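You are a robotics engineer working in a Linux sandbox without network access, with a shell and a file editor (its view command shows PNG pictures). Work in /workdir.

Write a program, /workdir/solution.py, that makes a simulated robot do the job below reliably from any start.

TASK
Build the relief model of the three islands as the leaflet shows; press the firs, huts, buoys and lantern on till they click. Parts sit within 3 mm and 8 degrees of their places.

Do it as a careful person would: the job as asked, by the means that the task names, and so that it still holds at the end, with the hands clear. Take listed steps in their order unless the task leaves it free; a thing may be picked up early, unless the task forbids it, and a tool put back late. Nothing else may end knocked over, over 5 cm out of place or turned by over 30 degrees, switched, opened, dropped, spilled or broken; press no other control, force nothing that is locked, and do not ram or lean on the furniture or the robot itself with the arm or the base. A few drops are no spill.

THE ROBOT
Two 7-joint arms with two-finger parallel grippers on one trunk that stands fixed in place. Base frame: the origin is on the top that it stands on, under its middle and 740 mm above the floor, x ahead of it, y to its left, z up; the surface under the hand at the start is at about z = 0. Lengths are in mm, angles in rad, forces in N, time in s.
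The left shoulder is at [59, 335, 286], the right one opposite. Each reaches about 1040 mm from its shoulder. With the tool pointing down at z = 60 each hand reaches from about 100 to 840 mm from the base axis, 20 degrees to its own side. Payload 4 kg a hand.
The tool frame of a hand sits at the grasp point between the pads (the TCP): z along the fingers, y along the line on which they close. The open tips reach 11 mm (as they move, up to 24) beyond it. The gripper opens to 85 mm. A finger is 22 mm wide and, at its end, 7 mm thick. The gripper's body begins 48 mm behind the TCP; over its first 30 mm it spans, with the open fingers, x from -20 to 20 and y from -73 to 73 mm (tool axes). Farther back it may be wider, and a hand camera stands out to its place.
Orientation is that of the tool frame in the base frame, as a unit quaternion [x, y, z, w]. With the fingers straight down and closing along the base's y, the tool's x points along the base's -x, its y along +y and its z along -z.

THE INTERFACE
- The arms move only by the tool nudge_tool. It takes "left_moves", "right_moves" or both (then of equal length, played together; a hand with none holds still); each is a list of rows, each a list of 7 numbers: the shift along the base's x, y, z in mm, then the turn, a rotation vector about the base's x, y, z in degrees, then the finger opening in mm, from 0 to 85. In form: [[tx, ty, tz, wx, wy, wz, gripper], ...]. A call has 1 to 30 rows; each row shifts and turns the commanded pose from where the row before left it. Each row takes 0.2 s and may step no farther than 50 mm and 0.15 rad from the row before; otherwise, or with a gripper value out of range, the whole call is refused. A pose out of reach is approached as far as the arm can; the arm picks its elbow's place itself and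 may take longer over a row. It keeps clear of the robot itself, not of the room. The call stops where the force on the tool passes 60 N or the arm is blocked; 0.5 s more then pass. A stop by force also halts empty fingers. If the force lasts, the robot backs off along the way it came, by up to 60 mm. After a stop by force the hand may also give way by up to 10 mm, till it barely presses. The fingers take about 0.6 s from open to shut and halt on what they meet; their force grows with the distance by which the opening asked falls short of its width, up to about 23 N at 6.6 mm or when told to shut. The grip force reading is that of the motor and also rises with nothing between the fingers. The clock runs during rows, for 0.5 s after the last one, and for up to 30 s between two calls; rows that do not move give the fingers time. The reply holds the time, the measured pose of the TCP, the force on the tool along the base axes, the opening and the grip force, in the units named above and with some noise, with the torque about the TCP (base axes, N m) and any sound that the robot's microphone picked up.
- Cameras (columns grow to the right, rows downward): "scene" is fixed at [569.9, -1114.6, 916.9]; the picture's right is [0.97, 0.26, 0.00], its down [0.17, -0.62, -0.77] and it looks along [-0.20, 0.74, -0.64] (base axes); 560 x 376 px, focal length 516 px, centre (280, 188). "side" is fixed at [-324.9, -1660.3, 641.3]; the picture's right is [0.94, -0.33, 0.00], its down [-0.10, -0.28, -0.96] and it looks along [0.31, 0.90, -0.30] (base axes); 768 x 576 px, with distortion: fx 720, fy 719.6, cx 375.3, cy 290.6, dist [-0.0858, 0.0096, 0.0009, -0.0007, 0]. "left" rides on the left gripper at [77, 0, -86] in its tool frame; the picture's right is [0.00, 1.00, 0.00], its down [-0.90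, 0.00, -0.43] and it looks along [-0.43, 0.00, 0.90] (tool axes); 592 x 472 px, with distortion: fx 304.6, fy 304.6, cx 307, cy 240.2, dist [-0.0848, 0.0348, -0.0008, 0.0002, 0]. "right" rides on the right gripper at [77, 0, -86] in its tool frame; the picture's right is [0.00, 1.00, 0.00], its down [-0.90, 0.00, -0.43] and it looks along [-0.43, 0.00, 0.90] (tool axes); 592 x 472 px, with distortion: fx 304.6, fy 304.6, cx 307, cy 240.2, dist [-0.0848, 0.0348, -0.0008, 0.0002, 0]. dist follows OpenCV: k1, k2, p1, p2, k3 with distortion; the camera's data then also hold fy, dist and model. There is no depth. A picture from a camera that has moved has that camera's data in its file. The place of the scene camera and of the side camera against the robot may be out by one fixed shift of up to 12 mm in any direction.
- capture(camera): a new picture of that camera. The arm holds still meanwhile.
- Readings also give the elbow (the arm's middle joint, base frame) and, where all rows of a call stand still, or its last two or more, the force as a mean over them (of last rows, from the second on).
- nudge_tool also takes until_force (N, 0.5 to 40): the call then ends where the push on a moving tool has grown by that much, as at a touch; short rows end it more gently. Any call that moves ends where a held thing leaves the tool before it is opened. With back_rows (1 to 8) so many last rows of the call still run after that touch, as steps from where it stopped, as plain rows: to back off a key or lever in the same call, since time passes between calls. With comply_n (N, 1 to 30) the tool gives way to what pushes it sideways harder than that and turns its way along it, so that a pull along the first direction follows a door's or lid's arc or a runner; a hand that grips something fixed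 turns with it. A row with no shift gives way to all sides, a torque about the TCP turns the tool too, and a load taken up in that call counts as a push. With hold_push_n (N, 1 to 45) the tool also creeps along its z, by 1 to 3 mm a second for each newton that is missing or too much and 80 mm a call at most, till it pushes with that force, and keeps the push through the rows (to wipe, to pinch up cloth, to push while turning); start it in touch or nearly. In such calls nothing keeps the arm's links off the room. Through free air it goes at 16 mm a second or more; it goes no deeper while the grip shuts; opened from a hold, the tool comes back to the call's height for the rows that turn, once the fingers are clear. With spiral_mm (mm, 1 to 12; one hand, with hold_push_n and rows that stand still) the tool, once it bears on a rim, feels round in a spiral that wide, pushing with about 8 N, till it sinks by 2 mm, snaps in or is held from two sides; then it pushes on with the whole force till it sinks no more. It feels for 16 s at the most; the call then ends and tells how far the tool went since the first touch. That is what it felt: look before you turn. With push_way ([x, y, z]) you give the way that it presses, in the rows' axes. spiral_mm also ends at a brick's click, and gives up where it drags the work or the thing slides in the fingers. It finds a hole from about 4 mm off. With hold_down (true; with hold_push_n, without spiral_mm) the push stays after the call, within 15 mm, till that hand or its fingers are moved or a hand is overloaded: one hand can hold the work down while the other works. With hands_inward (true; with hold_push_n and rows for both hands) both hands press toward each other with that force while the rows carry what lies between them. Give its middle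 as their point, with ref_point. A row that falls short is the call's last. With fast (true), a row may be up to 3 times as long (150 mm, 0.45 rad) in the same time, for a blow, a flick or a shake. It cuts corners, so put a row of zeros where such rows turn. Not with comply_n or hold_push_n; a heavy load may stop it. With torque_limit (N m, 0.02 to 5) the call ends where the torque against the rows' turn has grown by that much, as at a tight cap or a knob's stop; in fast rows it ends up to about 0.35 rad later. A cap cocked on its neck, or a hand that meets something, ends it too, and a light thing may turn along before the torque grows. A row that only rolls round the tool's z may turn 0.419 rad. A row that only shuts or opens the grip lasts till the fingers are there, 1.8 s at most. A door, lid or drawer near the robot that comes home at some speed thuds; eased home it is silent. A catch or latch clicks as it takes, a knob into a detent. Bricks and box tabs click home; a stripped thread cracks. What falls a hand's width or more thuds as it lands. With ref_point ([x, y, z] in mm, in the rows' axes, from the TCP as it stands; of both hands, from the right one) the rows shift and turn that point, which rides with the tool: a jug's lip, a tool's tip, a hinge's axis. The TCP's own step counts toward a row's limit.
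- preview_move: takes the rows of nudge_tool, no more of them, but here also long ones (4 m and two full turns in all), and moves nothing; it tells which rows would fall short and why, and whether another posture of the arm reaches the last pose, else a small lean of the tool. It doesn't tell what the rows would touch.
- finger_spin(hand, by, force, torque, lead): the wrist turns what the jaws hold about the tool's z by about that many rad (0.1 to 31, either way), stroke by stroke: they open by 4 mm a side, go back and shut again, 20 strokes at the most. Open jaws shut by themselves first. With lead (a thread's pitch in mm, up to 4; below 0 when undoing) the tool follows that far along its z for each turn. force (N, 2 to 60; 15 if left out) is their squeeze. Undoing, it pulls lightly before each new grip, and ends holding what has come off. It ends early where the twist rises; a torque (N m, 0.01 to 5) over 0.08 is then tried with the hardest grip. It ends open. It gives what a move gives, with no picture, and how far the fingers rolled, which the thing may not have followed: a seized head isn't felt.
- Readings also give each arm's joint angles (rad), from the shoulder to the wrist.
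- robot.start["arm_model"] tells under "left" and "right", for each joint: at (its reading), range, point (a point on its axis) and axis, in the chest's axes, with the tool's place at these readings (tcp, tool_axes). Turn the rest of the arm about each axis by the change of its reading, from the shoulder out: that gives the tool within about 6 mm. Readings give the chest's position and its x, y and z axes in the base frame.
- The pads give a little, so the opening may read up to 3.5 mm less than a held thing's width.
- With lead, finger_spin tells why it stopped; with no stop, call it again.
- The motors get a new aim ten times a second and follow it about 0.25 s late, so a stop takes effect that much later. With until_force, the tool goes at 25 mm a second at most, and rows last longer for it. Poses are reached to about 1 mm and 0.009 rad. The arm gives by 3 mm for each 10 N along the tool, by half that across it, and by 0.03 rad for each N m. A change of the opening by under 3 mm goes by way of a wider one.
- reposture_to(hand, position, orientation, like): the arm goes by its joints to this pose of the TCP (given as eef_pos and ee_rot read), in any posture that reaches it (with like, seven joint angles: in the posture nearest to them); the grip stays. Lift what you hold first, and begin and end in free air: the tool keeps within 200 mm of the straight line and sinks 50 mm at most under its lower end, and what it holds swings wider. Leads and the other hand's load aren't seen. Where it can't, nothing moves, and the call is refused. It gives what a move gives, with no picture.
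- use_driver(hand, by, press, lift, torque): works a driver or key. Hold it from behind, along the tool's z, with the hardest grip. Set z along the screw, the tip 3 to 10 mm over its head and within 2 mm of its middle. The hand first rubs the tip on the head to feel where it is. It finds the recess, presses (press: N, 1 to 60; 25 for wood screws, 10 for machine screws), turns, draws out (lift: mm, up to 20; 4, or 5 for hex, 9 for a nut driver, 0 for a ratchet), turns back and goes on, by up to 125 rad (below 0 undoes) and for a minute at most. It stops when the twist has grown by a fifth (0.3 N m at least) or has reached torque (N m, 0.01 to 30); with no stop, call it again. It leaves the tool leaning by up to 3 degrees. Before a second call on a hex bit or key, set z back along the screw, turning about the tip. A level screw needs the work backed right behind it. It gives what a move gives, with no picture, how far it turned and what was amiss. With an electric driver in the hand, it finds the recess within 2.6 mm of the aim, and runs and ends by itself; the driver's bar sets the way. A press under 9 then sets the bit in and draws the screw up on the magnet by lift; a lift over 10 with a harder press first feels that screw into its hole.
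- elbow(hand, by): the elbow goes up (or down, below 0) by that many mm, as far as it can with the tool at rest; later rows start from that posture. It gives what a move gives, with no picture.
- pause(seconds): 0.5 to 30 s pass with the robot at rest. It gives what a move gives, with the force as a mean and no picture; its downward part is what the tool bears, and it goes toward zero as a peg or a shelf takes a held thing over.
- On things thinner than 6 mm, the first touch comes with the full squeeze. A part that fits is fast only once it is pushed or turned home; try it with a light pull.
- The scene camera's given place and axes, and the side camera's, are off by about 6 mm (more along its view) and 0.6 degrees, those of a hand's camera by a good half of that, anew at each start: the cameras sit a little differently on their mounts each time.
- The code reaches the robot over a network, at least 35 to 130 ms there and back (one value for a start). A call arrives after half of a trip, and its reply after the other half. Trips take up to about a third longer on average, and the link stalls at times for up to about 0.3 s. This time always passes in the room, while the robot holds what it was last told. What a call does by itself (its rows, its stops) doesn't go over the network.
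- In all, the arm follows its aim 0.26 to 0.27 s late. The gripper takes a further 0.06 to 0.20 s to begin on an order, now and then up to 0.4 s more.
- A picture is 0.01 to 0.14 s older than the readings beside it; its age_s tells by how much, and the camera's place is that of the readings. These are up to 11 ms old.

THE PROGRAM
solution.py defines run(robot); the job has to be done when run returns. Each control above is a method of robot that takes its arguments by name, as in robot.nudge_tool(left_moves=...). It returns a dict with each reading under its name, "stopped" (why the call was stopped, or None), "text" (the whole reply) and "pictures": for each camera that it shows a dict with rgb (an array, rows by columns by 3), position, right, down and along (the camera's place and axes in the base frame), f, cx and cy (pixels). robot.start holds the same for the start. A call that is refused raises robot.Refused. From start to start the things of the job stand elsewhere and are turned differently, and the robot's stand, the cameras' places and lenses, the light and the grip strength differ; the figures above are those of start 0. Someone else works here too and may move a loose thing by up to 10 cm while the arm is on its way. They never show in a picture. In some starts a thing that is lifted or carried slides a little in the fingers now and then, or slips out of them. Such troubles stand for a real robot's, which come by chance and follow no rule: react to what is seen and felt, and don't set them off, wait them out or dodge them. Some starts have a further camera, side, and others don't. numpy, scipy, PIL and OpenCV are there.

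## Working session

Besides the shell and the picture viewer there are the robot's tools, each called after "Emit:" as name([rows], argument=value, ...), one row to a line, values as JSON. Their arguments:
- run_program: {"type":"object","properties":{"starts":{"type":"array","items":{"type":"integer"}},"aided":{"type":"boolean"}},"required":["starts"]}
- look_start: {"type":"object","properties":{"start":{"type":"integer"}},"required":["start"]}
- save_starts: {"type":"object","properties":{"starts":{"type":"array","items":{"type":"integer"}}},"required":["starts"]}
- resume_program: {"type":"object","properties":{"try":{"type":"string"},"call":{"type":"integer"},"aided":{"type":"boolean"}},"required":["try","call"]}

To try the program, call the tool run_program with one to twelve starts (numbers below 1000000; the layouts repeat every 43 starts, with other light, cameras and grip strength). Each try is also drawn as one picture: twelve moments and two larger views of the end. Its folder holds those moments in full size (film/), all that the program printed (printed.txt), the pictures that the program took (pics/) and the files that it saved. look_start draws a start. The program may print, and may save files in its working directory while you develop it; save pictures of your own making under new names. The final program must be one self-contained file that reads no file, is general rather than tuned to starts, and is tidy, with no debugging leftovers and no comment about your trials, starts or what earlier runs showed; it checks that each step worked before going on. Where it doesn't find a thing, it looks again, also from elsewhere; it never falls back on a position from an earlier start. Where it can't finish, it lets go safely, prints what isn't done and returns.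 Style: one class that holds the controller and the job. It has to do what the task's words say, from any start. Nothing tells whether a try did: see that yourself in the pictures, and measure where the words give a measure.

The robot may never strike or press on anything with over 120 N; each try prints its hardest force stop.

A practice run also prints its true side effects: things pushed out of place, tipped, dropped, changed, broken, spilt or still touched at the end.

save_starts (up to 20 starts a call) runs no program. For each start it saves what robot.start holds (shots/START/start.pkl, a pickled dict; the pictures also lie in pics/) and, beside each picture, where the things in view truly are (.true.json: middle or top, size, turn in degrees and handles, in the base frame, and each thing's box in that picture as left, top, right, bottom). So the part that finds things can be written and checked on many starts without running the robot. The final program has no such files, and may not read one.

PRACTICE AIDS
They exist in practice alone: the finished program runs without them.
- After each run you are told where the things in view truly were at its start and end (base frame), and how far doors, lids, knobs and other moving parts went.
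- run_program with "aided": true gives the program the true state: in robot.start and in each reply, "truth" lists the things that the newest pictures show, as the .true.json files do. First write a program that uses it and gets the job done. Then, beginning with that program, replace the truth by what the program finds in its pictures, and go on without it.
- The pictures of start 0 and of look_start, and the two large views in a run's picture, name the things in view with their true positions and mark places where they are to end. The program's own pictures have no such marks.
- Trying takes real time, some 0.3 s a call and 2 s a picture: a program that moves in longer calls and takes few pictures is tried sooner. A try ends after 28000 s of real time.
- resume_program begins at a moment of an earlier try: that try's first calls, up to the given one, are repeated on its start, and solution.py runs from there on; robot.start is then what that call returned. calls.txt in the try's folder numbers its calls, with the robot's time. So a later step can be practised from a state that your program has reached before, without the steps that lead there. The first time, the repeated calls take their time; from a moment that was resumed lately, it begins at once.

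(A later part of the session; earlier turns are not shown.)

```bash
cd /workdir; cat src/e_arm.py src/f_plan.py
```

```text
# ---------------------------------------------------------------- arm and gripper

PAD_HALF = 11.0
CARRY_POSTURE = np.array([0, 0.1, 0, 1.65, 0, 1.39, 0])
DOWNWARD = np.diag([-1.0, 1.0, -1.0])
CAMERA_IN_TOOL = frame((76.64, 0, -86.2), turn=spin((0, -0.4437, 0)) @ spin((0, 0, np.pi / 2)))


def finger_tip(width):
    """How far the finger tips reach beyond the TCP at this opening."""
    return np.sqrt(57.15 ** 2 - (width / 2 - 5.4) ** 2) - 32.6


def slab(low, high, profile):
    return np.array([(x, y, z) for x in (low, high) for y, z in profile], float)


def gripper_solids(width):
    """The corners of convex solids that make up the half of the hand with y above 0."""
    half, tip = width / 2, finger_tip(width)
    swing = 0.588 - np.arcsin((half - 5.4) / 57.15)
    knuckle_y, knuckle_z = 30.6 + 31.8 * np.cos(swing), -83.1 + 31.8 * np.sin(swing)
    return [
        slab(-PAD_HALF, PAD_HALF, [(half, tip), (half + 7, tip), (half + 15, tip - 30),
                                   (half + 22, tip - 42), (half, tip - 42)]),
        slab(-19, 19, [(half + 2, tip - 39), (half + 12, tip - 39), (half + 30, tip - 46),
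                       (knuckle_y + 7, knuckle_z + 2), (knuckle_y + 4, knuckle_z - 9), (8, -80)]),
        slab(-20, 20, [(0, -50), (30, -50), (45, -90), (0, -90)]),
        slab(-55, 40, [(0, -78), (25, -78), (42, -95), (42, -300), (0, -300)]),
        slab(40, 99, [(0, -77), (17, -77), (17, -125), (0, -125)]),
        slab(20, 77, [(0, -128), (48, -128), (48, -165), (0, -165)]),
    ]


def make_hull(solids):
    """The corners and the bounding planes of convex solids and their mirror images in y."""
    planes = [np.unique(ConvexHull(corners).equations.round(4), axis=0) for corners in solids]
    count, corners = max(map(len, planes)), np.vstack(solids)
    return Record(planes=np.array([np.resize(rows, (count, 4)) for rows in planes], np.float32),
                  corners=np.vstack([corners, corners * (1, -1, 1)]))


@lru_cache(maxsize=None)
def gripper_hull(width, skip=0):
    """The hull of the hand at a whole number of mm of opening, without its first solids."""
    return make_hull(gripper_solids(width)[skip:])


def make_load(shape, pose, width):
    """A part that sits at this pose in the tool's frame."""
    corners = apply(pose, shape.vertices)
    return Record(kind=shape.kind, shape=shape, pose=pose, width=width,
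                  hull=make_hull([np.vstack([corners, corners * (1, -1, 1)])]))


def gap_to(hull, pose, points, most=40.0):
    """The least distance from the points to the hull at the pose, if it is under most."""
    local = apply(inverse(pose), points)
    local = local[((local > hull.corners.min(0) - most)
                   & (local < hull.corners.max(0) + most)).all(1)]
    local = np.c_[local, np.ones(len(local))].T.astype(np.float32)
    local[1] = np.abs(local[1])
    return float((hull.planes @ local).max(1).min(initial=most))


def lowest_point(hulls, pose):
    return min((hull.corners @ pose[2, :3]).min() for hull in hulls) + pose[2, 3]


def make_arm(model, chest):
    axes = unit(np.array(model['axis'], float))
    cross = np.array([np.cross(np.eye(3), axis) for axis in axes])
    turn = Rotation.from_matrix(np.array(model['tool_axes']).T).as_matrix()
    points, tcp = np.array(model['point']) + chest, np.array(model['tcp']) + chest
    margins = [(0.1, -0.1)] * 3 + [(0.2, -0.03)] + [(0.1, -0.1)] * 3
    return Record(zero=np.array(model['at']), limits=np.array(model['range']) + margins, axes=axes,
                  cross=cross, points=points, tool=frame(tcp, turn=turn),
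                  base=points[0] * (1, 1, 0), shoulder=np.array([*points[0, :2], points[1, 2]]),
                  lengths=np.linalg.norm(np.diff([*points[1::2], tcp], axis=0), axis=1))


def forward(arm, joints):
    """For rows of joint angles: the tool's pose, and a point and the axis of each joint."""
    turns = np.atleast_2d(joints) - arm.zero
    pose = np.tile(np.eye(4), (len(turns), 1, 1))
    points, axes = [], []
    for point, axis, cross, angle in zip(arm.points, arm.axes, arm.cross, turns.T):
        points.append(pose[:, :3, :3] @ point + pose[:, :3, 3])
        axes.append(pose[:, :3, :3] @ axis)
        link = np.tile(np.eye(4), (len(turns), 1, 1))
        link[:, :3, :3] += (np.sin(angle)[:, None, None] * cross
                            + (1 - np.cos(angle))[:, None, None] * (cross @ cross))
        link[:, :3, 3] = point - link[:, :3, :3] @ point
        pose = pose @ link
    return pose @ arm.tool, np.stack(points, 1), np.stack(axes, 1)


def tool_at(arm, posture):
    return forward(arm, posture)[0][0]


def may_reach(arm, pose, slack):
    """Whether the wrist, for this pose of the tool, is neither too near nor too far."""
    upper, fore, hand = arm.lengths
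    far, near = np.sqrt(upper ** 2 + fore ** 2 + 2 * upper * fore * np.cos(arm.limits[3]))
    span = np.linalg.norm(pose[:3, 3] - hand * pose[:3, 2] - arm.shoulder)
    return near + slack < span < far - slack / 2


def solve_joints(arm, poses, start=None):
    """Joint angles, elbow up, for each of the tool poses, and whether they reach it."""
    poses = np.array(poses)
    joints = planar_guess(arm, poses) if start is None else np.atleast_2d(start)
    low, high = arm.limits.T
    ease = np.array([1, 1, 0.6, 1, 0.8, 1, 1])
    for _ in range(25):
        joints = np.clip(joints, low, high)
        reached, points, axes = forward(arm, joints)
        error = np.c_[(poses[:, :3, 3] - reached[:, :3, 3]) / 300,
                      spin_vector(poses[:, :3, :3] @ reached[:, :3, :3].transpose(0, 2, 1))]
        solved = np.abs(error).max(1) < 1e-3
        if solved.all():
            break
        slope = np.concatenate([np.cross(axes, reached[:, None, :3, 3] - points) / 300, axes], 2)
        slope *= ease[:, None]
        normal = slope.transpose(0, 2, 1) @ slope + 1e-3 * np.eye(6)
        step = (slope @ np.linalg.solve(normal, error[..., None]))[..., 0] * ease
        joints = joints + step / np.maximum(np.abs(step).max(1, keepdims=True) / 0.4, 1)
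    return joints, solved


def planar_guess(arm, poses):
    """Joint angles that keep the arm in the upright plane through its wrist."""
    upper, fore, hand = arm.lengths
    wrist = poses[:, :3, 3] - hand * poses[:, :3, 2] - arm.shoulder
    span, out = np.linalg.norm(wrist, axis=1), np.hypot(wrist[:, 0], wrist[:, 1])
    joints = np.zeros((len(poses), 7))
    joints[:, 0] = np.arctan2(wrist[:, 1], wrist[:, 0]) * np.sign(arm.axes[0, 2])
    bend = (span ** 2 - upper ** 2 - fore ** 2) / (2 * upper * fore)
    joints[:, 3] = np.arccos(np.clip(bend, -1, 1))
    joints[:, 1] = np.arctan2(out, wrist[:, 2]) - np.arctan2(fore * np.sin(joints[:, 3]),
                                                             upper + fore * np.cos(joints[:, 3]))
    lean = np.arctan2((poses[:, :2, 2] * wrist[:, :2]).sum(1) / out, poses[:, 2, 2])
    joints[:, 5] = lean % (2 * np.pi) - joints[:, 1] - joints[:, 3]
    reached, _, axes = forward(arm, joints)
    have, want = reached[:, :3, 0], poses[:, :3, 0]
    joints[:, 6] = np.arctan2((np.cross(have, want) * axes[:, 6]).sum(1), (have * want).sum(1))
    return joints


def ways_between(arm, start, end):
    """Lists of postures that lead from one posture to another, the plain ways first."""
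    def drawn_in(posture, share):
        return posture + share * (CARRY_POSTURE - posture) * (0, 1, 1, 1, 1, 1, 0)

    def lifted(posture, rise):
        joints, solved = solve_joints(arm, [shifted(tool_at(arm, posture), rise * UP)], posture)
        return joints[0] if solved[0] else drawn_in(posture, rise / 300)

    yield [start, end]
    for share in (0.2, 0.4):
        yield [start, drawn_in((start + end) / 2, share), end]
    for share in (0.2, 0.5, 1):
        yield [start, drawn_in(start, share), drawn_in(end, share), end]
    for rise in (60, 130):
        first, last = lifted(start, rise), lifted(end, rise)
        yield [start, first, last, end]
        yield [start, first, drawn_in(first, 0.8), drawn_in(last, 0.8), last, end]
    random = np.random.default_rng(0)
    for _ in range(300):
        detour = start + random.random(7) * (end - start) + random.normal(0, 0.5, 7)
        yield [start, np.clip(detour, *arm.limits.T), end]


def arm_balls(arm, joints):
    """Centres along the arm's links, from its foot to its wrist; each stands for a ball."""
    tool, points, _ = forward(arm, joints)
    foot = points[:, 0] * (1, 1, 0)
    shoulder = foot + points[:, 1] * UP
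    flange = tool[:, :3, 3] - 110 * tool[:, :3, 2]
    links = ((foot, shoulder, 8), (shoulder, points[:, 3], 9), (points[:, 3], points[:, 5], 7),
             (points[:, 5], flange, 5))
    return np.hstack([np.linspace(a, b, count + 1, axis=1)[:, 1:] for a, b, count in links])


def hide_fingers(view, tool, width):
    for corners in gripper_solids(width)[:3]:
        for side in (1, -1):
            pixels = project(view, apply(tool, corners * (1, side, 1)))
            cv2.fillConvexPoly(view.hidden, cv2.convexHull(pixels.round().astype(np.int32)), 1)


# ---------------------------------------------------------------- grasps and room

WIDE_OPEN = 85.0
TIP_GAP = 2.0
PITCHES = (0, 7, -7, 15, -15, 22, -22, 30, -30, 37, -37, 45, -45)
ROLLS = (0, 10, -10, 22, -22, 35, -35)
CELL = 5.0
TABLE = lattice(np.arange(-150, 850, CELL), np.arange(-1400, 1000, CELL), 0)
STANDS_FROM = 430.0
POST_FOOT = 52.0


def pinch(outline, x, heading):
    """Where pads at x that close across the heading meet an outline, and how far apart."""
    place = frame((x, 0, 0), heading)
    local = apply(inverse(place), ring(subdivided(outline, 1.0), 0))
    across = local[np.abs(local[:, 0]) < PAD_HALF, 1]
    return place @ frame((0, (across.max() + across.min()) / 2, 0)), np.ptp(across)


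def bite(outline, place, pad):
    """How far down its sides a part is gripped, by pads with these points in the frame place."""
    x, y, _ = apply(inverse(place), ring(subdivided(outline, 1.0), 0)).T
    fronts = [np.where(np.abs(x - pad[:, :1]) < 0.6, side * y, -1e3).max(1) for side in (1, -1)]
    return LAYER_HEIGHT - max(pad[front > front.max() - 0.5, 2].min() for front in fronts)


def make_grasps(shape):
    """The ways to hold an upright part, as poses of the tool in its frame, the best first."""
    if shape.turned:
        seats = [(np.eye(4), 2 * shape.high[0], 0.0)]
    else:
        seats, length = [], shape.high[0] - shape.low[0]
        for offset in (0, -6, 6, -12, 12, -18, 18, -26, 26):
            if abs(offset) < 0.28 * length:
                place, width = min((pinch(shape.outline, shape.middle[0] + offset, heading)
                                    for heading in range(-16, 17, 2)), key=lambda seat: seat[1])
                seats += [(place @ frame(yaw=flip), width, abs(offset) / 12) for flip in (0, 180)]
    grasps = []
    for place, width, cost in seats:
        tip = finger_tip(width)
        pad = lattice(np.linspace(-PAD_HALF, PAD_HALF, 23), np.linspace(tip - 22, tip, 23), 0)
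        for pitch in PITCHES:
            turn = spin((0, np.radians(pitch), 0)) @ DOWNWARD
            points = pad.reshape(-1, 3)[:, (0, 2, 1)] @ turn.T
            tcp = (TIP_GAP - points[:, 2].min()) * UP
            touching = points[(points + tcp)[:, 2] < LAYER_HEIGHT]
            tcp[0] = -touching[:, 0].mean()
            pose, depth = place @ frame(tcp, turn=turn), bite(shape.outline, place, touching + tcp)
            if depth > 4 and gap_to(gripper_hull(round(width), 2), pose, shape.skin) > 5:
                total = cost + abs(pitch) / 10 + max(7 - depth, 0) / 3
                grasps.append(Record(pose=pose, width=width, cost=total, outlook=total))
    return sorted(grasps, key=lambda grasp: grasp.cost)


def pad_seats(points, size):
    """Where pads that close along y hold a cloud of points firmly.

    Yields the TCP, the opening and how far the finger tips reach over the faces that they press.
    """
    x, y, z = points.T
    for offset in np.arange(-8, 9) * max(size / 18, 2.5):
        inner, outer = np.abs(x - offset) < PAD_HALF - 2.5, np.abs(x - offset) < PAD_HALF + 1
        if not inner.any():
            continue
        depths = z[outer].min() + np.arange(0, 33, 1.5)
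        above = z <= depths[:, None]
        high, widest = (np.where(above & strip, y, -1e3).max(1) for strip in (inner, outer))
        low, lowest = (np.where(above & strip, y, 1e3).min(1) for strip in (inner, outer))
        for tip in range(2, len(depths) - 1):
            width = widest[tip + 1] - lowest[tip + 1]
            reach = 1.5 * (high[:tip] - low[:tip] > width - 1.5).sum()
            if 3 <= reach <= 10.5 and 9 < width < WIDE_OPEN - 9:
                yield ((offset, (high[tip] + low[tip]) / 2, depths[tip] - finger_tip(width)),
                       width, reach)


def loose_grasps(shape, pose):
    """The ways to hold a part that lies anyhow, in order of how well they can set it upright."""
    middle = apply(pose, shape.middle)
    points = apply(pose, np.unique(shape.edges.points.round(1), axis=0)) - middle
    ahead = pose[:3, 2 if shape.turned or abs(pose[2, 0]) > 0.8 else 0]
    grasps = []
    for heading, roll, pitch in product(range(0, 360, 15), ROLLS, [*range(-45, 61, 15), 70]):
        turn = Rotation.from_euler('ZXY', (np.degrees(np.arctan2(ahead[1], ahead[0])) + heading,
                                           roll, pitch), degrees=True).as_matrix() @ DOWNWARD
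        across = np.abs(turn[:, 1] @ pose[:3, :3]).clip(0, 1)
        skew = np.degrees(np.arcsin(across[2]) if shape.turned else np.arccos(across.max()))
        if skew > (14 if shape.turned else 32):
            continue
        for tcp, width, reach in pad_seats(points @ turn, shape.size):
            tool = frame(middle + turn @ tcp, turn=turn)
            if lowest_point([gripper_hull(round(width + spare)) for spare in (0, 9)], tool) > 1.5:
                lever = np.linalg.norm((tool[:2, 3] + finger_tip(width) * turn[:2, 2] - middle[:2]))
                grasp = Record(pose=inverse(pose) @ tool, width=width)
                grasp.cost = (skew / 8 + abs(roll) / 12 + abs(pitch) / 30 + lever / 25
                              + max(9 - reach, 0) / 2.5)
                grasp.outlook = grasp.cost + min((cost for cost, _ in releases(shape, grasp)),
                                                 default=np.inf)
                grasps.append(grasp)
    return [grasp for grasp in sorted(grasps, key=lambda grasp: grasp.outlook)
            if gap_to(gripper_hull(round(grasp.width), 1), grasp.pose, shape.skin) > 3]


def releases(shape, grasp):
    """Poses, with costs, in which a held part can be let go on the table, as upright as may be.

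    Where the hand is in the way, the part leans or hangs a little and falls into place.
    """
    safe = 70 if shape.kind in OUTLINES else 20 if shape.turned else 35
    hulls = [gripper_hull(round(min(grasp.width + spare, WIDE_OPEN))) for spare in (0, 16)]
    x, y, z = unit(np.cross(UP, grasp.pose[:3, 2]) + (1e-6, 0, 0))
    cross = np.array([(0, -z, y), (z, 0, -x), (-y, x, 0)])
    for lean in range(0, int(min(185 - tilt_of(grasp.pose), 101)), 10):
        angle = np.radians(lean)
        turn = np.eye(3) + np.sin(angle) * cross + (1 - np.cos(angle)) * cross @ cross
        foot = shape.vertices[np.argmin(shape.vertices @ turn[2])]
        pose = frame(foot * (1, 1, 0) - turn @ foot, turn=turn)
        drop = max(1.5 - lowest_point(hulls, pose @ grasp.pose), 0)
        if drop < 8:
            slope = max(120 - lean - tilt_of(grasp.pose), 0) / 20
            yield lean / 12 + 5 * (lean > safe) + drop / 2 + slope, shifted(pose, drop * UP)


def cheapest(*plans):
    return min(filter(None, plans), key=lambda plan: plan.cost, default=None)


def turned_copies(pose, count=24):
    return [pose @ frame(yaw=yaw) for yaw in np.arange(count) * 360 / count]


def look_poses(base, target, reach, slant):
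    """Tool poses, with costs, whose camera sees the target from that far and past the fingers."""
    sight = CAMERA_IN_TOOL[:3, 3] + reach * unit(np.array([-slant, 0, 1]))
    across = np.cross(unit((target - base) * (1, 1, 0)), UP)
    for lean, yaw in product((0, 15, -15, 30, -30, 45), range(0, 360, 30)):
        turn = spin(across * np.radians(lean)) @ frame(yaw=yaw)[:3, :3] @ DOWNWARD
        yield abs(lean) / 10, frame(target - turn @ sight, turn=turn)


def bare_table(view, known):
    """The cells of the table that the view shows bare.

    Those that only the known pixels hide count too, where they are seen steeply from above.
    """
    def shows(mask):
        return sample(mask.view(np.uint8), project(view, TABLE), cv2.INTER_NEAREST) > 0

    clean = ndimage.binary_opening(colour_mask(view, 'table') | known, np.ones((3, 3)))
    labels, _ = ndimage.label(clean)
    wide = (np.bincount(labels.ravel()) > 2500)[labels] & clean
    reach = np.linalg.norm(TABLE - view.pose[:3, 3], axis=-1)
    steepness = np.where(shows(known), 1.45, 2.6)
    return shows(wide) & (reach < np.minimum(steepness * view.pose[2, 3], SIGHT))


def at_cell(values, point):
    """The value for a point in a map of the table; 0 beyond the map."""
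    cell = (point - TABLE[0, 0])[None, None, :2] / CELL
    return sample(values, cell, cv2.INTER_NEAREST)[0, 0]


def overlap(part, other):
    """Whether two sightings claim the same piece of the table."""
    if np.linalg.norm((part.middle - other.middle)[:2]) > 150:
        return False
    hulls = [cv2.convexHull(apply(each.pose, each.shape.vertices)[:, :2].astype(np.float32))
             for each in (part, other)]
    return cv2.intersectConvexConvex(*hulls)[0] > 0.25 * min(map(cv2.contourArea, hulls))


def unknown_things(free):
    """Points that cover whatever may stand where the table has not been seen bare.

    Small things are low. Large ones at the back are leaflet stands, which rise toward the wall.
    """
    taken = ndimage.binary_opening(~free, np.ones((2, 2)))
    rim = TABLE[taken & ~ndimage.binary_erosion(taken, iterations=6, border_value=1)]
    points = [rim + z * UP for z in (10, 20, 30)]
    large = ~ndimage.binary_opening(free, np.ones((4, 4))) & (TABLE[..., 0] > STANDS_FROM)
    large = ndimage.binary_opening(large, np.ones((15, 15)))
    rows = np.flatnonzero(large.any(1))
    fronts = np.full(len(free), np.inf)
    fronts[rows] = TABLE[rows, large[rows].argmax(1), 0]
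    for depth in range(0, 141, 10):
        spread = 2 * int((10 + 0.3 * depth) / CELL) + 1
        edge = ndimage.minimum_filter1d(fronts, spread) + depth
        for back in range(0, 160 - depth, 10):
            shows = ndimage.maximum_filter1d(edge, 5) > edge + back if back else np.isfinite(edge)
            points.append(ring(np.c_[edge + back, TABLE[:, 0, 1]][shows], 20 + 1.9 * depth))
    return np.vstack(points)


def column(at, radius, height):
    return np.vstack([ring(circle(radius) + at[:2], z) for z in np.arange(10, height, 15)])


def by_post(part):
    """Whether a part lies so near the camera's post that its crossbar hangs over the fingers."""
    return part is not None and part.middle[0] < 123 and abs(part.middle[1]) < 76


def backed_off(tool, by, aslant):
    return shifted(tool, -by * tool[:3, 2] if aslant else by * UP)


# The camera's post between the arms: its foot, its clamp, its crossbar and the leaning pole.
CROSSBAR = rectangle(240, 54, -46)
TRUNK = np.vstack([skin(circle(POST_FOOT), 0, 46), skin(rectangle(76, 66), 46, 90),
                   skin(CROSSBAR, 88, 110),
                   *(ring(circle(22, -0.25 * (z - 110)), z) for z in range(110, 800, 20))])
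UNDER_CROSSBAR = skin(CROSSBAR, 0, 88)
```

```bash
cd /workdir; sed -n 1,500p src/g_builder.py
```

```text
# ---------------------------------------------------------------- the robot and its job

LINK_RADIUS = 50.0
ARM_BERTH = 78.0
HOVER = 75.0
CLEARING = 22.0
AWKWARD = 7.0
ATTEMPTS = 14


class ReliefBuilder:
    """Controls the robot and builds the model.

    A setback raises RuntimeError and is followed by another attempt at the step.
    """

    def __init__(self, robot):
        self.robot = robot
        self.setbacks = (RuntimeError, robot.Refused)
        self.reading = robot.start
        self.sounds = ''
        self.arms = [self.set_up_arm(hand) for hand in ('right', 'left')]
        self.working = self.arms[0]
        self.shapes = {kind: make_part(kind) for kind in dict.fromkeys(step[0] for step in STEPS)}
        self.grasps = {kind: make_grasps(shape) for kind, shape in self.shapes.items()}
        self.board_shape, self.peg_shape = make_board()
        self.board = None
        self.steps = [make_step(*step) for step in STEPS]
        self.parts = []
        self.last_seen = {}
        self.bare = np.zeros(TABLE.shape[:2], bool)
        self.unknown = None

    def set_up_arm(self, hand):
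        arm = make_arm(self.reading['arm_model'][hand], np.array(self.reading['chest position']))
        arm.hand = hand
        arm.aim, arm.opening, arm.load = self.tool(arm), WIDE_OPEN, None
        arm.mount, arm.calibrated, arm.parked = CAMERA_IN_TOOL, False, False
        arm.gains, arm.biases = [], []
        arm.errand, arm.source, arm.shunned, arm.reluctance = None, None, [], 2.0
        return arm

    # ------------------------------------------------------------ readings and plain moves

    def tool(self, arm):
        turn = Rotation.from_quat(self.reading[arm.hand + '_ee_rot']).as_matrix()
        return frame(self.reading[arm.hand + '_eef_pos'], turn=turn)

    def joints(self, arm):
        return np.array(self.reading[arm.hand + '_joint angles'])

    def width(self, arm):
        return float(np.clip(self.reading[arm.hand + '_width'], 0, WIDE_OPEN))

    def take_reply(self, arm, reply, aim):
        """Notes a move's reply and tells whether the move ran to its end."""
        self.reading = reply
        self.sounds += ''.join(line for line in reply['text'].splitlines() if 'heard' in line)
        arm.aim = self.tool(arm) if reply['stopped'] else aim
        if arm.load and self.width(arm) < 0.4 * arm.load.width:
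            load, arm.load, arm.errand = arm.load, None, arm.source
            self.last_seen[load.kind] = arm.aim[:3, 3]
            raise RuntimeError(f'the {load.kind} left the fingers')
        return not reply['stopped']

    def follow(self, arm, poses, **options):
        """Takes the tool through the poses, one in each row; tells whether it got to the last."""
        for first in range(0, len(poses), 30):
            way = [arm.aim, *poses[first:first + 30]]
            rows = [np.r_[(b - a)[:3, 3], np.degrees(spin_vector(b[:3, :3] @ a[:3, :3].T)),
                          arm.opening].tolist() for a, b in zip(way, way[1:])]
            reply = self.robot.nudge_tool(**{arm.hand + '_moves': rows}, **options)
            if not self.take_reply(arm, reply, way[-1]):
                return False
        return True

    def glide(self, arm, goal, step=30.0, **options):
        return self.follow(arm, between(arm.aim, goal, step), **options)

    def advance(self, arm, shift, force):
        """Shifts the tool, slowly at first and at last, till it meets that force."""
        length = np.linalg.norm(shift)
        slow = min(8 / length, 0.4)
        shares = np.r_[np.linspace(0, slow, 5)[1:-1],
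                       np.linspace(slow, 1 - slow, int((1 - 2 * slow) * length / 4) + 2),
                       np.linspace(1 - slow, 1, 5)[1:]]
        return self.follow(arm, [shifted(arm.aim, share * shift) for share in shares],
                           until_force=force)

    def push_down(self, arm, force, **options):
        self.follow(arm, [arm.aim] * 4, hold_push_n=force, push_way=[0, 0, -1], **options)
        arm.aim = self.tool(arm)

    def grip(self, arm, opening):
        opening = float(np.clip(opening, 0, WIDE_OPEN))
        if abs(opening - arm.opening) > 1:
            arm.opening = opening
            self.follow(arm, [arm.aim] * 2)

    def jump(self, arm, goal, joints):
        """Moves the arm by its joints."""
        reply = self.robot.reposture_to(
            hand=arm.hand, position=goal[:3, 3].tolist(), like=joints.tolist(),
            orientation=Rotation.from_matrix(goal[:3, :3]).as_quat().tolist())
        if not self.take_reply(arm, reply, goal):
            raise RuntimeError(f'the {arm.hand} arm was stopped on its way')

    def move_to(self, arm, goal):
        """Takes the tool exactly to a goal nearby; the arm keeps its posture."""
        try:
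            self.jump(arm, goal, self.joints(arm))
        except self.robot.Refused:
            if not self.glide(arm, goal):
                raise

    # ------------------------------------------------------------ keeping clear of things

    def built(self, board):
        return [(self.shapes[step.kind], board @ step.seat) for step in self.steps if step.done]

    def known_things(self, without=None):
        """The shape and pose of the board and of each part that has been seen."""
        loose = [(part.shape, part.pose) for part in self.parts if part is not without]
        if self.board is None:
            return loose
        return [(self.board_shape, self.board), (self.peg_shape, self.board),
                *self.built(self.board), *loose]

    def room_for(self, arm, without=None, planned=False):
        """Points on all that the arm has to keep clear of, the other arm and the x of the wall.

        In a planned room the other arm is taken to be parked. The space under the post's crossbar
        counts as free only for taking a part that lies there.
        """
        if self.unknown is None:
            self.unknown = unknown_things(self.bare)
        other, = (each for each in self.arms if each is not arm)
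        joints = self.parking_posture(other) if planned else self.joints(other)
        hand = apply(tool_at(other, joints), [(0, 0, -20), (0, 0, -70), (50, 0, -110)])
        points = np.vstack([apply(pose, shape.skin) for shape, pose in self.known_things(without)]
                           + [self.unknown, TRUNK, column(arm.base, LINK_RADIUS, 330)]
                           + ([] if by_post(without) else [UNDER_CROSSBAR]))
        return Record(by_y=points[points[:, 1].argsort()].T.copy(),
                      high=cKDTree(points[points[:, 2] > 35]),
                      other=cKDTree(np.vstack([arm_balls(other, joints)[0], hand])),
                      wall=TABLE[0, self.bare.sum(0) > 20, 0].max(initial=640))

    def link_gaps(self, arm, joints, room):
        balls = arm_balls(arm, joints)[:, 11:-2]
        gaps = np.min([room.high.query(balls, distance_upper_bound=150)[0], balls[..., 2],
                       room.other.query(balls)[0] - ARM_BERTH, room.wall - balls[..., 0]], axis=0)
        return gaps.min(1) - LINK_RADIUS

    def hand_gap(self, tool, hulls, room, standing=False):
        """The gap between the hulls of a hand and the room.

        For a hand that is standing on something, whatever is lower than its tips doesn't count.
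        """
        corners = apply(tool, np.vstack([hull.corners for hull in hulls]))
        (back, right, lowest), (front, left, _) = corners.min(0), corners.max(0)
        x, _, z = strip = room.by_y[:, slice(*room.by_y[1].searchsorted((right - 40, left + 40)))]
        points = strip.T[(x > back - 40) & (x < front + 40) & (z > lowest - (1 if standing else 40))]
        camera = apply(tool, CAMERA_IN_TOOL[:3, 3])
        return min(np.inf if standing and lowest > 1 else lowest, room.wall - 30 - camera[0],
                   *(gap_to(hull, tool, points) for hull in hulls),
                   gap_to(hulls[0], tool, room.other.data, ARM_BERTH + 40) - ARM_BERTH)

    def hulls(self, arm):
        """The hulls of the hand as it is now, and of its load."""
        return [gripper_hull(round(self.width(arm)))] + ([arm.load.hull] if arm.load else [])

    def way_margin(self, arm, postures, room):
        """How safe the way through the postures is: infinite if it is roomy, below 0 if blocked.

        Near its ends a way needs little more room than there is at these ends.
        """
        path = np.vstack([np.linspace(a, b, int(np.abs(b - a).max() / 0.06) + 2)
                          for a, b in zip(postures, postures[1:])])
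        tools, gaps = forward(arm, path)[0], self.link_gaps(arm, path, room)
        if gaps.min() < min(0, gaps[0] - 5, gaps[-1] - 5):
            return gaps.min()
        gaps = np.minimum(gaps, [self.hand_gap(tool, self.hulls(arm), room) for tool in tools])
        gone = np.cumsum([0, *np.linalg.norm(np.diff(tools[:, :3, 3], axis=0), axis=1)])
        wanted = np.minimum(gaps[0] + 0.2 * gone, gaps[-1] + 0.2 * (gone[-1] - gone))
        wanted = np.minimum(0.8 * wanted - 3, 25)
        return np.inf if (gaps >= wanted).all() else (gaps - np.minimum(wanted, 0.4 * wanted)).min()

    def travel(self, arm, goal, joints):
        """Takes the arm to the goal by the most direct way that is clear."""
        room, best, way = self.room_for(arm), 0, None
        for number, option in enumerate(ways_between(arm, self.joints(arm), joints)):
            margin = self.way_margin(arm, option, room)
            if margin > best:
                best, way = margin, option
            if best == np.inf or number > 8 and best > 3:
                break
        if way is None:
            raise RuntimeError(f'the {arm.hand} arm has no clear way')
        stops = np.vstack([np.linspace(a, b, int(abs(b[0] - a[0]) / 1.2) + 2)[1:]
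                           for a, b in zip(way, way[1:])])
        arm.parked = False
        for posture in stops[:-1]:
            self.jump(arm, tool_at(arm, posture), posture)
        self.jump(arm, goal, joints)

    def clear_height(self, arm, tool, room):
        """The least height of the tool at which the hand and its load pass over things."""
        hulls = self.hulls(arm)
        tool = shifted(tool, (16 - lowest_point(hulls, tool)) * UP)
        while tool[2, 3] < 260:
            gap = self.hand_gap(tool, hulls, room)
            if gap > 11:
                return tool[2, 3]
            tool = shifted(tool, max(12 - gap, 5) * UP)
        return np.inf

    def low_way(self, arm, goal, joints):
        """Tool poses that take the load toward the goal, low over the table; or None."""
        room, start = self.room_for(arm), self.joints(arm)
        span = (goal - arm.aim)[:3, 3]
        best, way = np.inf, None
        for bulge in (0, 60, -60, 120, -120, 200, -200):
            count = max((np.linalg.norm(span) + 2 * abs(bulge)) / 20,
                        np.abs(joints - start).max() / 0.08)
            shares = np.linspace(0, 1, int(count) + 2)[:, None]
            postures = start + shares * (joints - start)
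            tools = forward(arm, postures)[0]
            tools[:, :3, 3] += ((1 - shares) * (arm.aim - tools[0])[:3, 3]
                                + bulge * np.sin(np.pi * shares) * unit(np.cross(span, UP)))
            heights = np.array([self.clear_height(arm, tool, room) for tool in tools])
            heights[[0, -1]] = np.maximum(heights[[0, -1]], (arm.aim[2, 3], goal[2, 3]))
            tools[:, 2, 3] = heights = ndimage.maximum_filter1d(heights, 5)
            if heights.sum() < best:
                postures, solved = solve_joints(arm, tools, postures)
                if solved.all() and self.link_gaps(arm, postures, room).min() > 5:
                    best, way = heights.sum(), tools
        return way

    def carry(self, arm, station):
        """Takes the load to above the station; low where that can be done, as it might fall."""
        way = self.low_way(arm, station.above, station.joints)
        if way is None:
            self.glide(arm, shifted(arm.aim, max(100 - arm.aim[2, 3], 0) * UP))
            self.travel(arm, station.above, station.joints)
            return
        way = [arm.aim, way[0], *way, way[-1], station.above]
        if not self.follow(arm, [pose for a, b in zip(way, way[1:]) for pose in between(a, b)]):
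            raise RuntimeError(f'the {arm.hand} arm was stopped on its way')

    def parking_posture(self, arm):
        """The arm swung out to its own side, high over the table."""
        posture = CARRY_POSTURE.copy()
        posture[0] = np.sign(arm.base[1] * arm.axes[0, 2]) * np.pi / 2
        posture[6] = np.clip(self.joints(arm)[6], -2.5, 2.5)
        return posture

    def park(self, arm):
        if not arm.parked:
            posture = self.parking_posture(arm)
            self.travel(arm, tool_at(arm, posture), posture)
            arm.parked = True

    def work_with(self, arm):
        for other in self.arms:
            if other is not arm:
                self.park(other)
        self.working = arm

    # ------------------------------------------------------------ looking

    def look(self, arm, picture=None):
        """A view from the hand's camera."""
        picture = picture or self.robot.capture(camera=arm.hand)['pictures'][arm.hand]
        gain = table_gain(picture['rgb'])
        arm.gains += [] if gain is None else [gain]
        usual = np.median(arm.gains or [np.ones(3)], axis=0)
        exposure = 1 if gain is None else np.clip((gain / usual).mean(), 0.87, 1.15)
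        view = make_view(picture, usual * exposure)
        tool = view.pose @ inverse(CAMERA_IN_TOOL)
        arm.biases.append(tool[:3, 3] - self.tool(arm)[:3, 3])
        view.tool = shifted(tool, -np.median(arm.biases, axis=0))
        view.pose = view.tool @ arm.mount
        hide_fingers(view, view.tool, self.width(arm))
        return view

    def look_at(self, target, reach, arms=None, heading=None, slant=0.2):
        """Brings a camera over the target and returns its view; None if no arm gets there."""
        options, rooms = [], {}
        for arm in arms or self.arms:
            rooms[arm.hand] = self.room_for(arm, planned=True)
            costs, poses = zip(*look_poses(arm.base, target, reach, slant))
            for cost, pose, posture, solved in zip(costs, poses, *solve_joints(arm, poses)):
                cost += 0.3 * abs(posture[6] - self.joints(arm)[6]) + 3 * (arm is not self.working)
                if heading is not None:
                    cost += abs((heading_of(pose) - heading + 180) % 360 - 180) / 15
                options += [(cost, arm, pose, posture)] if solved else []
        for _, arm, pose, posture in sorted(options, key=lambda option: option[0]):
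            if (self.hand_gap(pose, [gripper_hull(WIDE_OPEN)], rooms[arm.hand]) > 30
                    and self.link_gaps(arm, posture, rooms[arm.hand])[0] > 20):
                try:
                    self.work_with(arm)
                    self.grip(arm, WIDE_OPEN)
                    self.travel(arm, pose, posture)
                except self.setbacks:
                    continue
                return self.look(arm)
        return None

    def match_board(self, view, pose, spread, reaches):
        view = covered(view, [(self.peg_shape, pose), *self.built(pose)])
        return fit([view], self.board_shape, pose, spread, reaches)

    def track_board(self, view):
        """Updates the board's pose from a view of a calibrated camera; tells whether it could."""
        flat = (4, 4, 0.01, 0.01, 0.01, 2)
        match = self.match_board(view, self.board, flat, (8, 4, 2.5, 2))
        if match.score < 0.7:
            match = best_of([match] + [self.match_board(view, pose, flat, (20, 14, 8, 4, 2.5, 2))
                                       for pose in (self.board, find_board(view, self.board_shape)[1])])
        self.debug('board', match.score, match.share, (match.pose - self.board)[:2, 3], heading_of(match.pose) - heading_of(self.board))
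        if match.score >= 0.5:
            self.board = match.pose
        return match.score >= 0.5

    def locate_board(self):
        """Finds the board roughly, in the first pictures or else by looking along the table."""
        pictures = self.robot.start['pictures']
        views = [self.look(arm, pictures[arm.hand]) for arm in self.arms]
        for name in sorted(pictures.keys() - {arm.hand for arm in self.arms}):
            gain = table_gain(pictures[name]['rgb'])
            views += [] if gain is None else [make_view(pictures[name], gain)]
        for y in (-150, 150, -450, 450, -750, -300, 0, -600, 300, 0):
            score, pose = max((find_board(view, self.board_shape) for view in views if view),
                              key=lambda found: found[0])
            if score > 0.38:
                self.board = pose
                return
            views.append(self.look_at(np.array([300.0, y, 0]), 400))
        raise RuntimeError('the board was not found')

    def find_board_again(self):
        for heading in (0, 120, 240):
            view = self.look_at(self.board[:3, 3], 380, self.calibrated_arms(), heading)
            if view and self.track_board(view):
                return

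    def calibrated_arms(self):
        return [arm for arm in self.arms if arm.calibrated]

    def calibrate(self, arm):
        """Finds how the hand's camera sits, from views of the board from several sides."""
        loose = (5, 5, 4, 0.6, 0.6, 2)
        sightings = []
        first = heading_of(self.tool(arm))
        for turn, reach in ((0, 370), (90, 290), (180, 330), (270, 270), (45, 300), (225, 350),
                            (135, 380), (315, 340)):
            view = self.look_at(self.board[:3, 3], reach, [arm], first + turn)
            if view is None:
                continue
            match = self.match_board(view, self.board, loose, (10, 6, 4, 2.5, 2))
            if match.score < 0.5:
                match = self.match_board(view, find_board(view, self.board_shape)[1], loose,
                                         (16, 10, 6, 4, 2.5, 2))
            if match.score < 0.5:
                continue
            self.board = frame(match.pose[:3, 3] * (1, 1, 0), heading_of(match.pose))
            sightings = sightings[-3:] + [(view, match.edges)]
            if len(sightings) == 4:
                views, edges = zip(*sightings)
                board, mount, error = solve_mount(edges, self.board, arm.mount)
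                if error < 0.5:
                    self.board, arm.mount, arm.calibrated = board, mount, True
                    for view in views:
                        view.pose = view.tool @ mount
                        self.take_stock(view)
                    return
        arm.reluctance += 6
        raise RuntimeError(f'the {arm.hand} camera could not be calibrated')

    # ------------------------------------------------------------ the loose parts

    def is_on_board(self, point):
        return (np.abs(apply(inverse(self.board), point)[:2]) < np.array(BOARD_SIZE) / 2).all()

    def note_part(self, match, quality, astray=False):
        """Lists a part, unless a better sighting claims its place.

        A part is astray if it doesn't stand upright on the table.
        """
        found = Record(kind=match.shape.kind, shape=match.shape, pose=match.pose, astray=astray,
                       middle=apply(match.pose, match.shape.middle), quality=quality)
        rivals = [part for part in self.parts if overlap(part, found)
                  and (part.shape.key == found.shape.key or not (part.astray or astray))]
        if all(quality > part.quality for part in rivals):
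            self.drop_parts(rivals)
            self.parts.append(found)

    def drop_parts(self, parts):
        self.last_seen.update((part.kind, part.middle) for part in parts)
        self.parts = [part for part in self.parts if not any(part is other for other in parts)]

    def take_stock(self, view, least=0.5):
        """Updates the list of upright parts and the map of the bare table from a view."""
        self.drop_parts([part for part in self.parts if is_gone(view, part.shape, part.pose)])
        listed = [part for part in self.parts
                  if not part.astray and in_sight(view, part.shape, part.pose)]
        matches = [fit_resting(view, part.shape, part.pose) for part in listed]
        self.drop_parts([part for part, match in zip(listed, matches)
                         if match.score > 0.7 and not overlap(part, match)])
        sure = [part for part in self.parts if part.astray]
        sure += [match for match in matches if match.score > 0.75]
        explained = covered(view, [(self.board_shape, self.board),
                                   *((each.shape, each.pose) for each in sure)]).hidden
        wanted = dict.fromkeys(step.kind for step in self.steps if not step.done)
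        matches += detect(view, [self.shapes[kind] for kind in wanted], explained)
        for match in matches:
            quality = (match.score * min(match.share / 0.7, 1)
                       - np.linalg.norm(match.middle - view.pose[:3, 3]) / 2500)
            if (match.score > least and quality > 0.4 and not self.is_on_board(match.middle)
                    and np.hypot(*match.middle[:2]) > POST_FOOT and table_around(view, match) > 0.4):
                self.note_part(match, quality)
        self.bare |= bare_table(view, covered(view, self.known_things()).hidden > view.hidden)
        self.unknown = None

    def survey(self):
        """Looks over the table around the board."""
        for y, x in ((-320, 140), (-320, 460), (0, 460), (320, 460), (320, 140), (0, 100)):
            view = self.look_at(np.array([x, self.board[1, 3] + y, 0]), 390)
            if view:
                self.take_stock(view)

    def parts_for(self, step):
        """The surest parts of the step's kind, as many as are needed, and how many are missing."""
        needed = sum(other.kind == step.kind and not other.done for other in self.steps)
        parts = sorted((part for part in self.parts if part.kind == step.kind),
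                       key=lambda part: -part.quality)[:needed]
        return parts, needed - len(parts)

    def examine(self, step, spot):
        """Looks at a spot from three sides, and lists the step's part if it lies there anyhow."""
        shape, views = self.shapes[step.kind], []
        first = heading_of(self.tool(self.working))
        for turn, reach in product((0, 120, 240), (190 + shape.size / 3, 280, 340)):
            if len(views) <= turn // 120:
                view = self.look_at(spot, reach, self.calibrated_arms(), first + turn, slant=0.45)
                views += [view] if view else []
        if len(views) < 2:
            return
        match = locate(views, shape, self.known_things(), spot)
        self.debug('examine', spot, match.score, match.share, match.middle, tilt_of(match.pose))
        if match.score > 0.4:
            astray = tilt_of(match.pose) > 8 or match.middle[2] > shape.middle[2] + 3
            if not astray:
                match.pose = (frame(match.middle * (1, 1, 0), heading_of(match.pose))
                              @ frame(-shape.middle * (1, 1, 0)))
            self.note_part(match, 1.0, astray)

    def search(self, step):
        """Looks for a missing part from ever more places, first where it was last seen."""
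        around = self.last_seen.get(step.kind, self.board[:3, 3]) * (1, 1, 0)
        spots = lattice((60, 300, 540), self.board[1, 3] + np.arange(-600, 601, 240), 0)
        spots = sorted(spots.reshape(-1, 3), key=lambda spot: np.linalg.norm(spot - around))
        open_table = ndimage.uniform_filter(self.bare.astype(float), 15)
        examined, missing = [], self.parts_for(step)[1]
        for number, spot in enumerate([around] * 3 + spots):
            view = self.look_at(spot, 320, heading=heading_of(self.tool(self.working)) + 120 * (0 < number < 3))
            if view is None:
                continue
            if self.working.calibrated and self.is_on_board(spot):
                self.track_board(view)
            self.take_stock(view, least=0.75)
            for stray, share in sorted(strays(view, self.shapes[step.kind], self.known_things()), key=lambda
                                       found: np.linalg.norm(found[0] - around) - 400 * min(found[1], 0.5)):
                if (self.parts_for(step)[1] >= missing and (step.misses or share > 0.2)
                        and at_cell(open_table, stray) > (0.3 if step.misses else 0.6)
                        and all(np.linalg.norm(stray - other) > 35 for other in examined)):
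                    examined.append(stray)
                    self.examine(step, stray)
            if self.parts_for(step)[1] < missing:
                return

    # ------------------------------------------------------------ planning

    def reachable(self, arm, tools, rise, room, slack, aslant=False):
        """The numbers of the tool poses that the arm reaches, with its postures backed off."""
        numbers = [number for number, tool in enumerate(tools) if may_reach(arm, tool, 2 * slack)]
        if not numbers:
            return []
        joints, solved = solve_joints(arm, [backed_off(tools[number], by, aslant)
                                            for by in (0, rise) for number in numbers])
        solved &= self.link_gaps(arm, joints, room) > 5 + slack
        solved &= np.abs(joints[:, 6]) < arm.limits[6, 1] - 0.05 * slack
        return [(numbers[k], joints[len(numbers) + k])
                for k in np.flatnonzero(solved.reshape(2, -1).all(0))]

    def station(self, arm, poses, grasp, room, rise, roll, costs=None, slack=3.0, aslant=False):
        """Of the poses of a part, the one where the arm best holds it with the grasp, or None.
```

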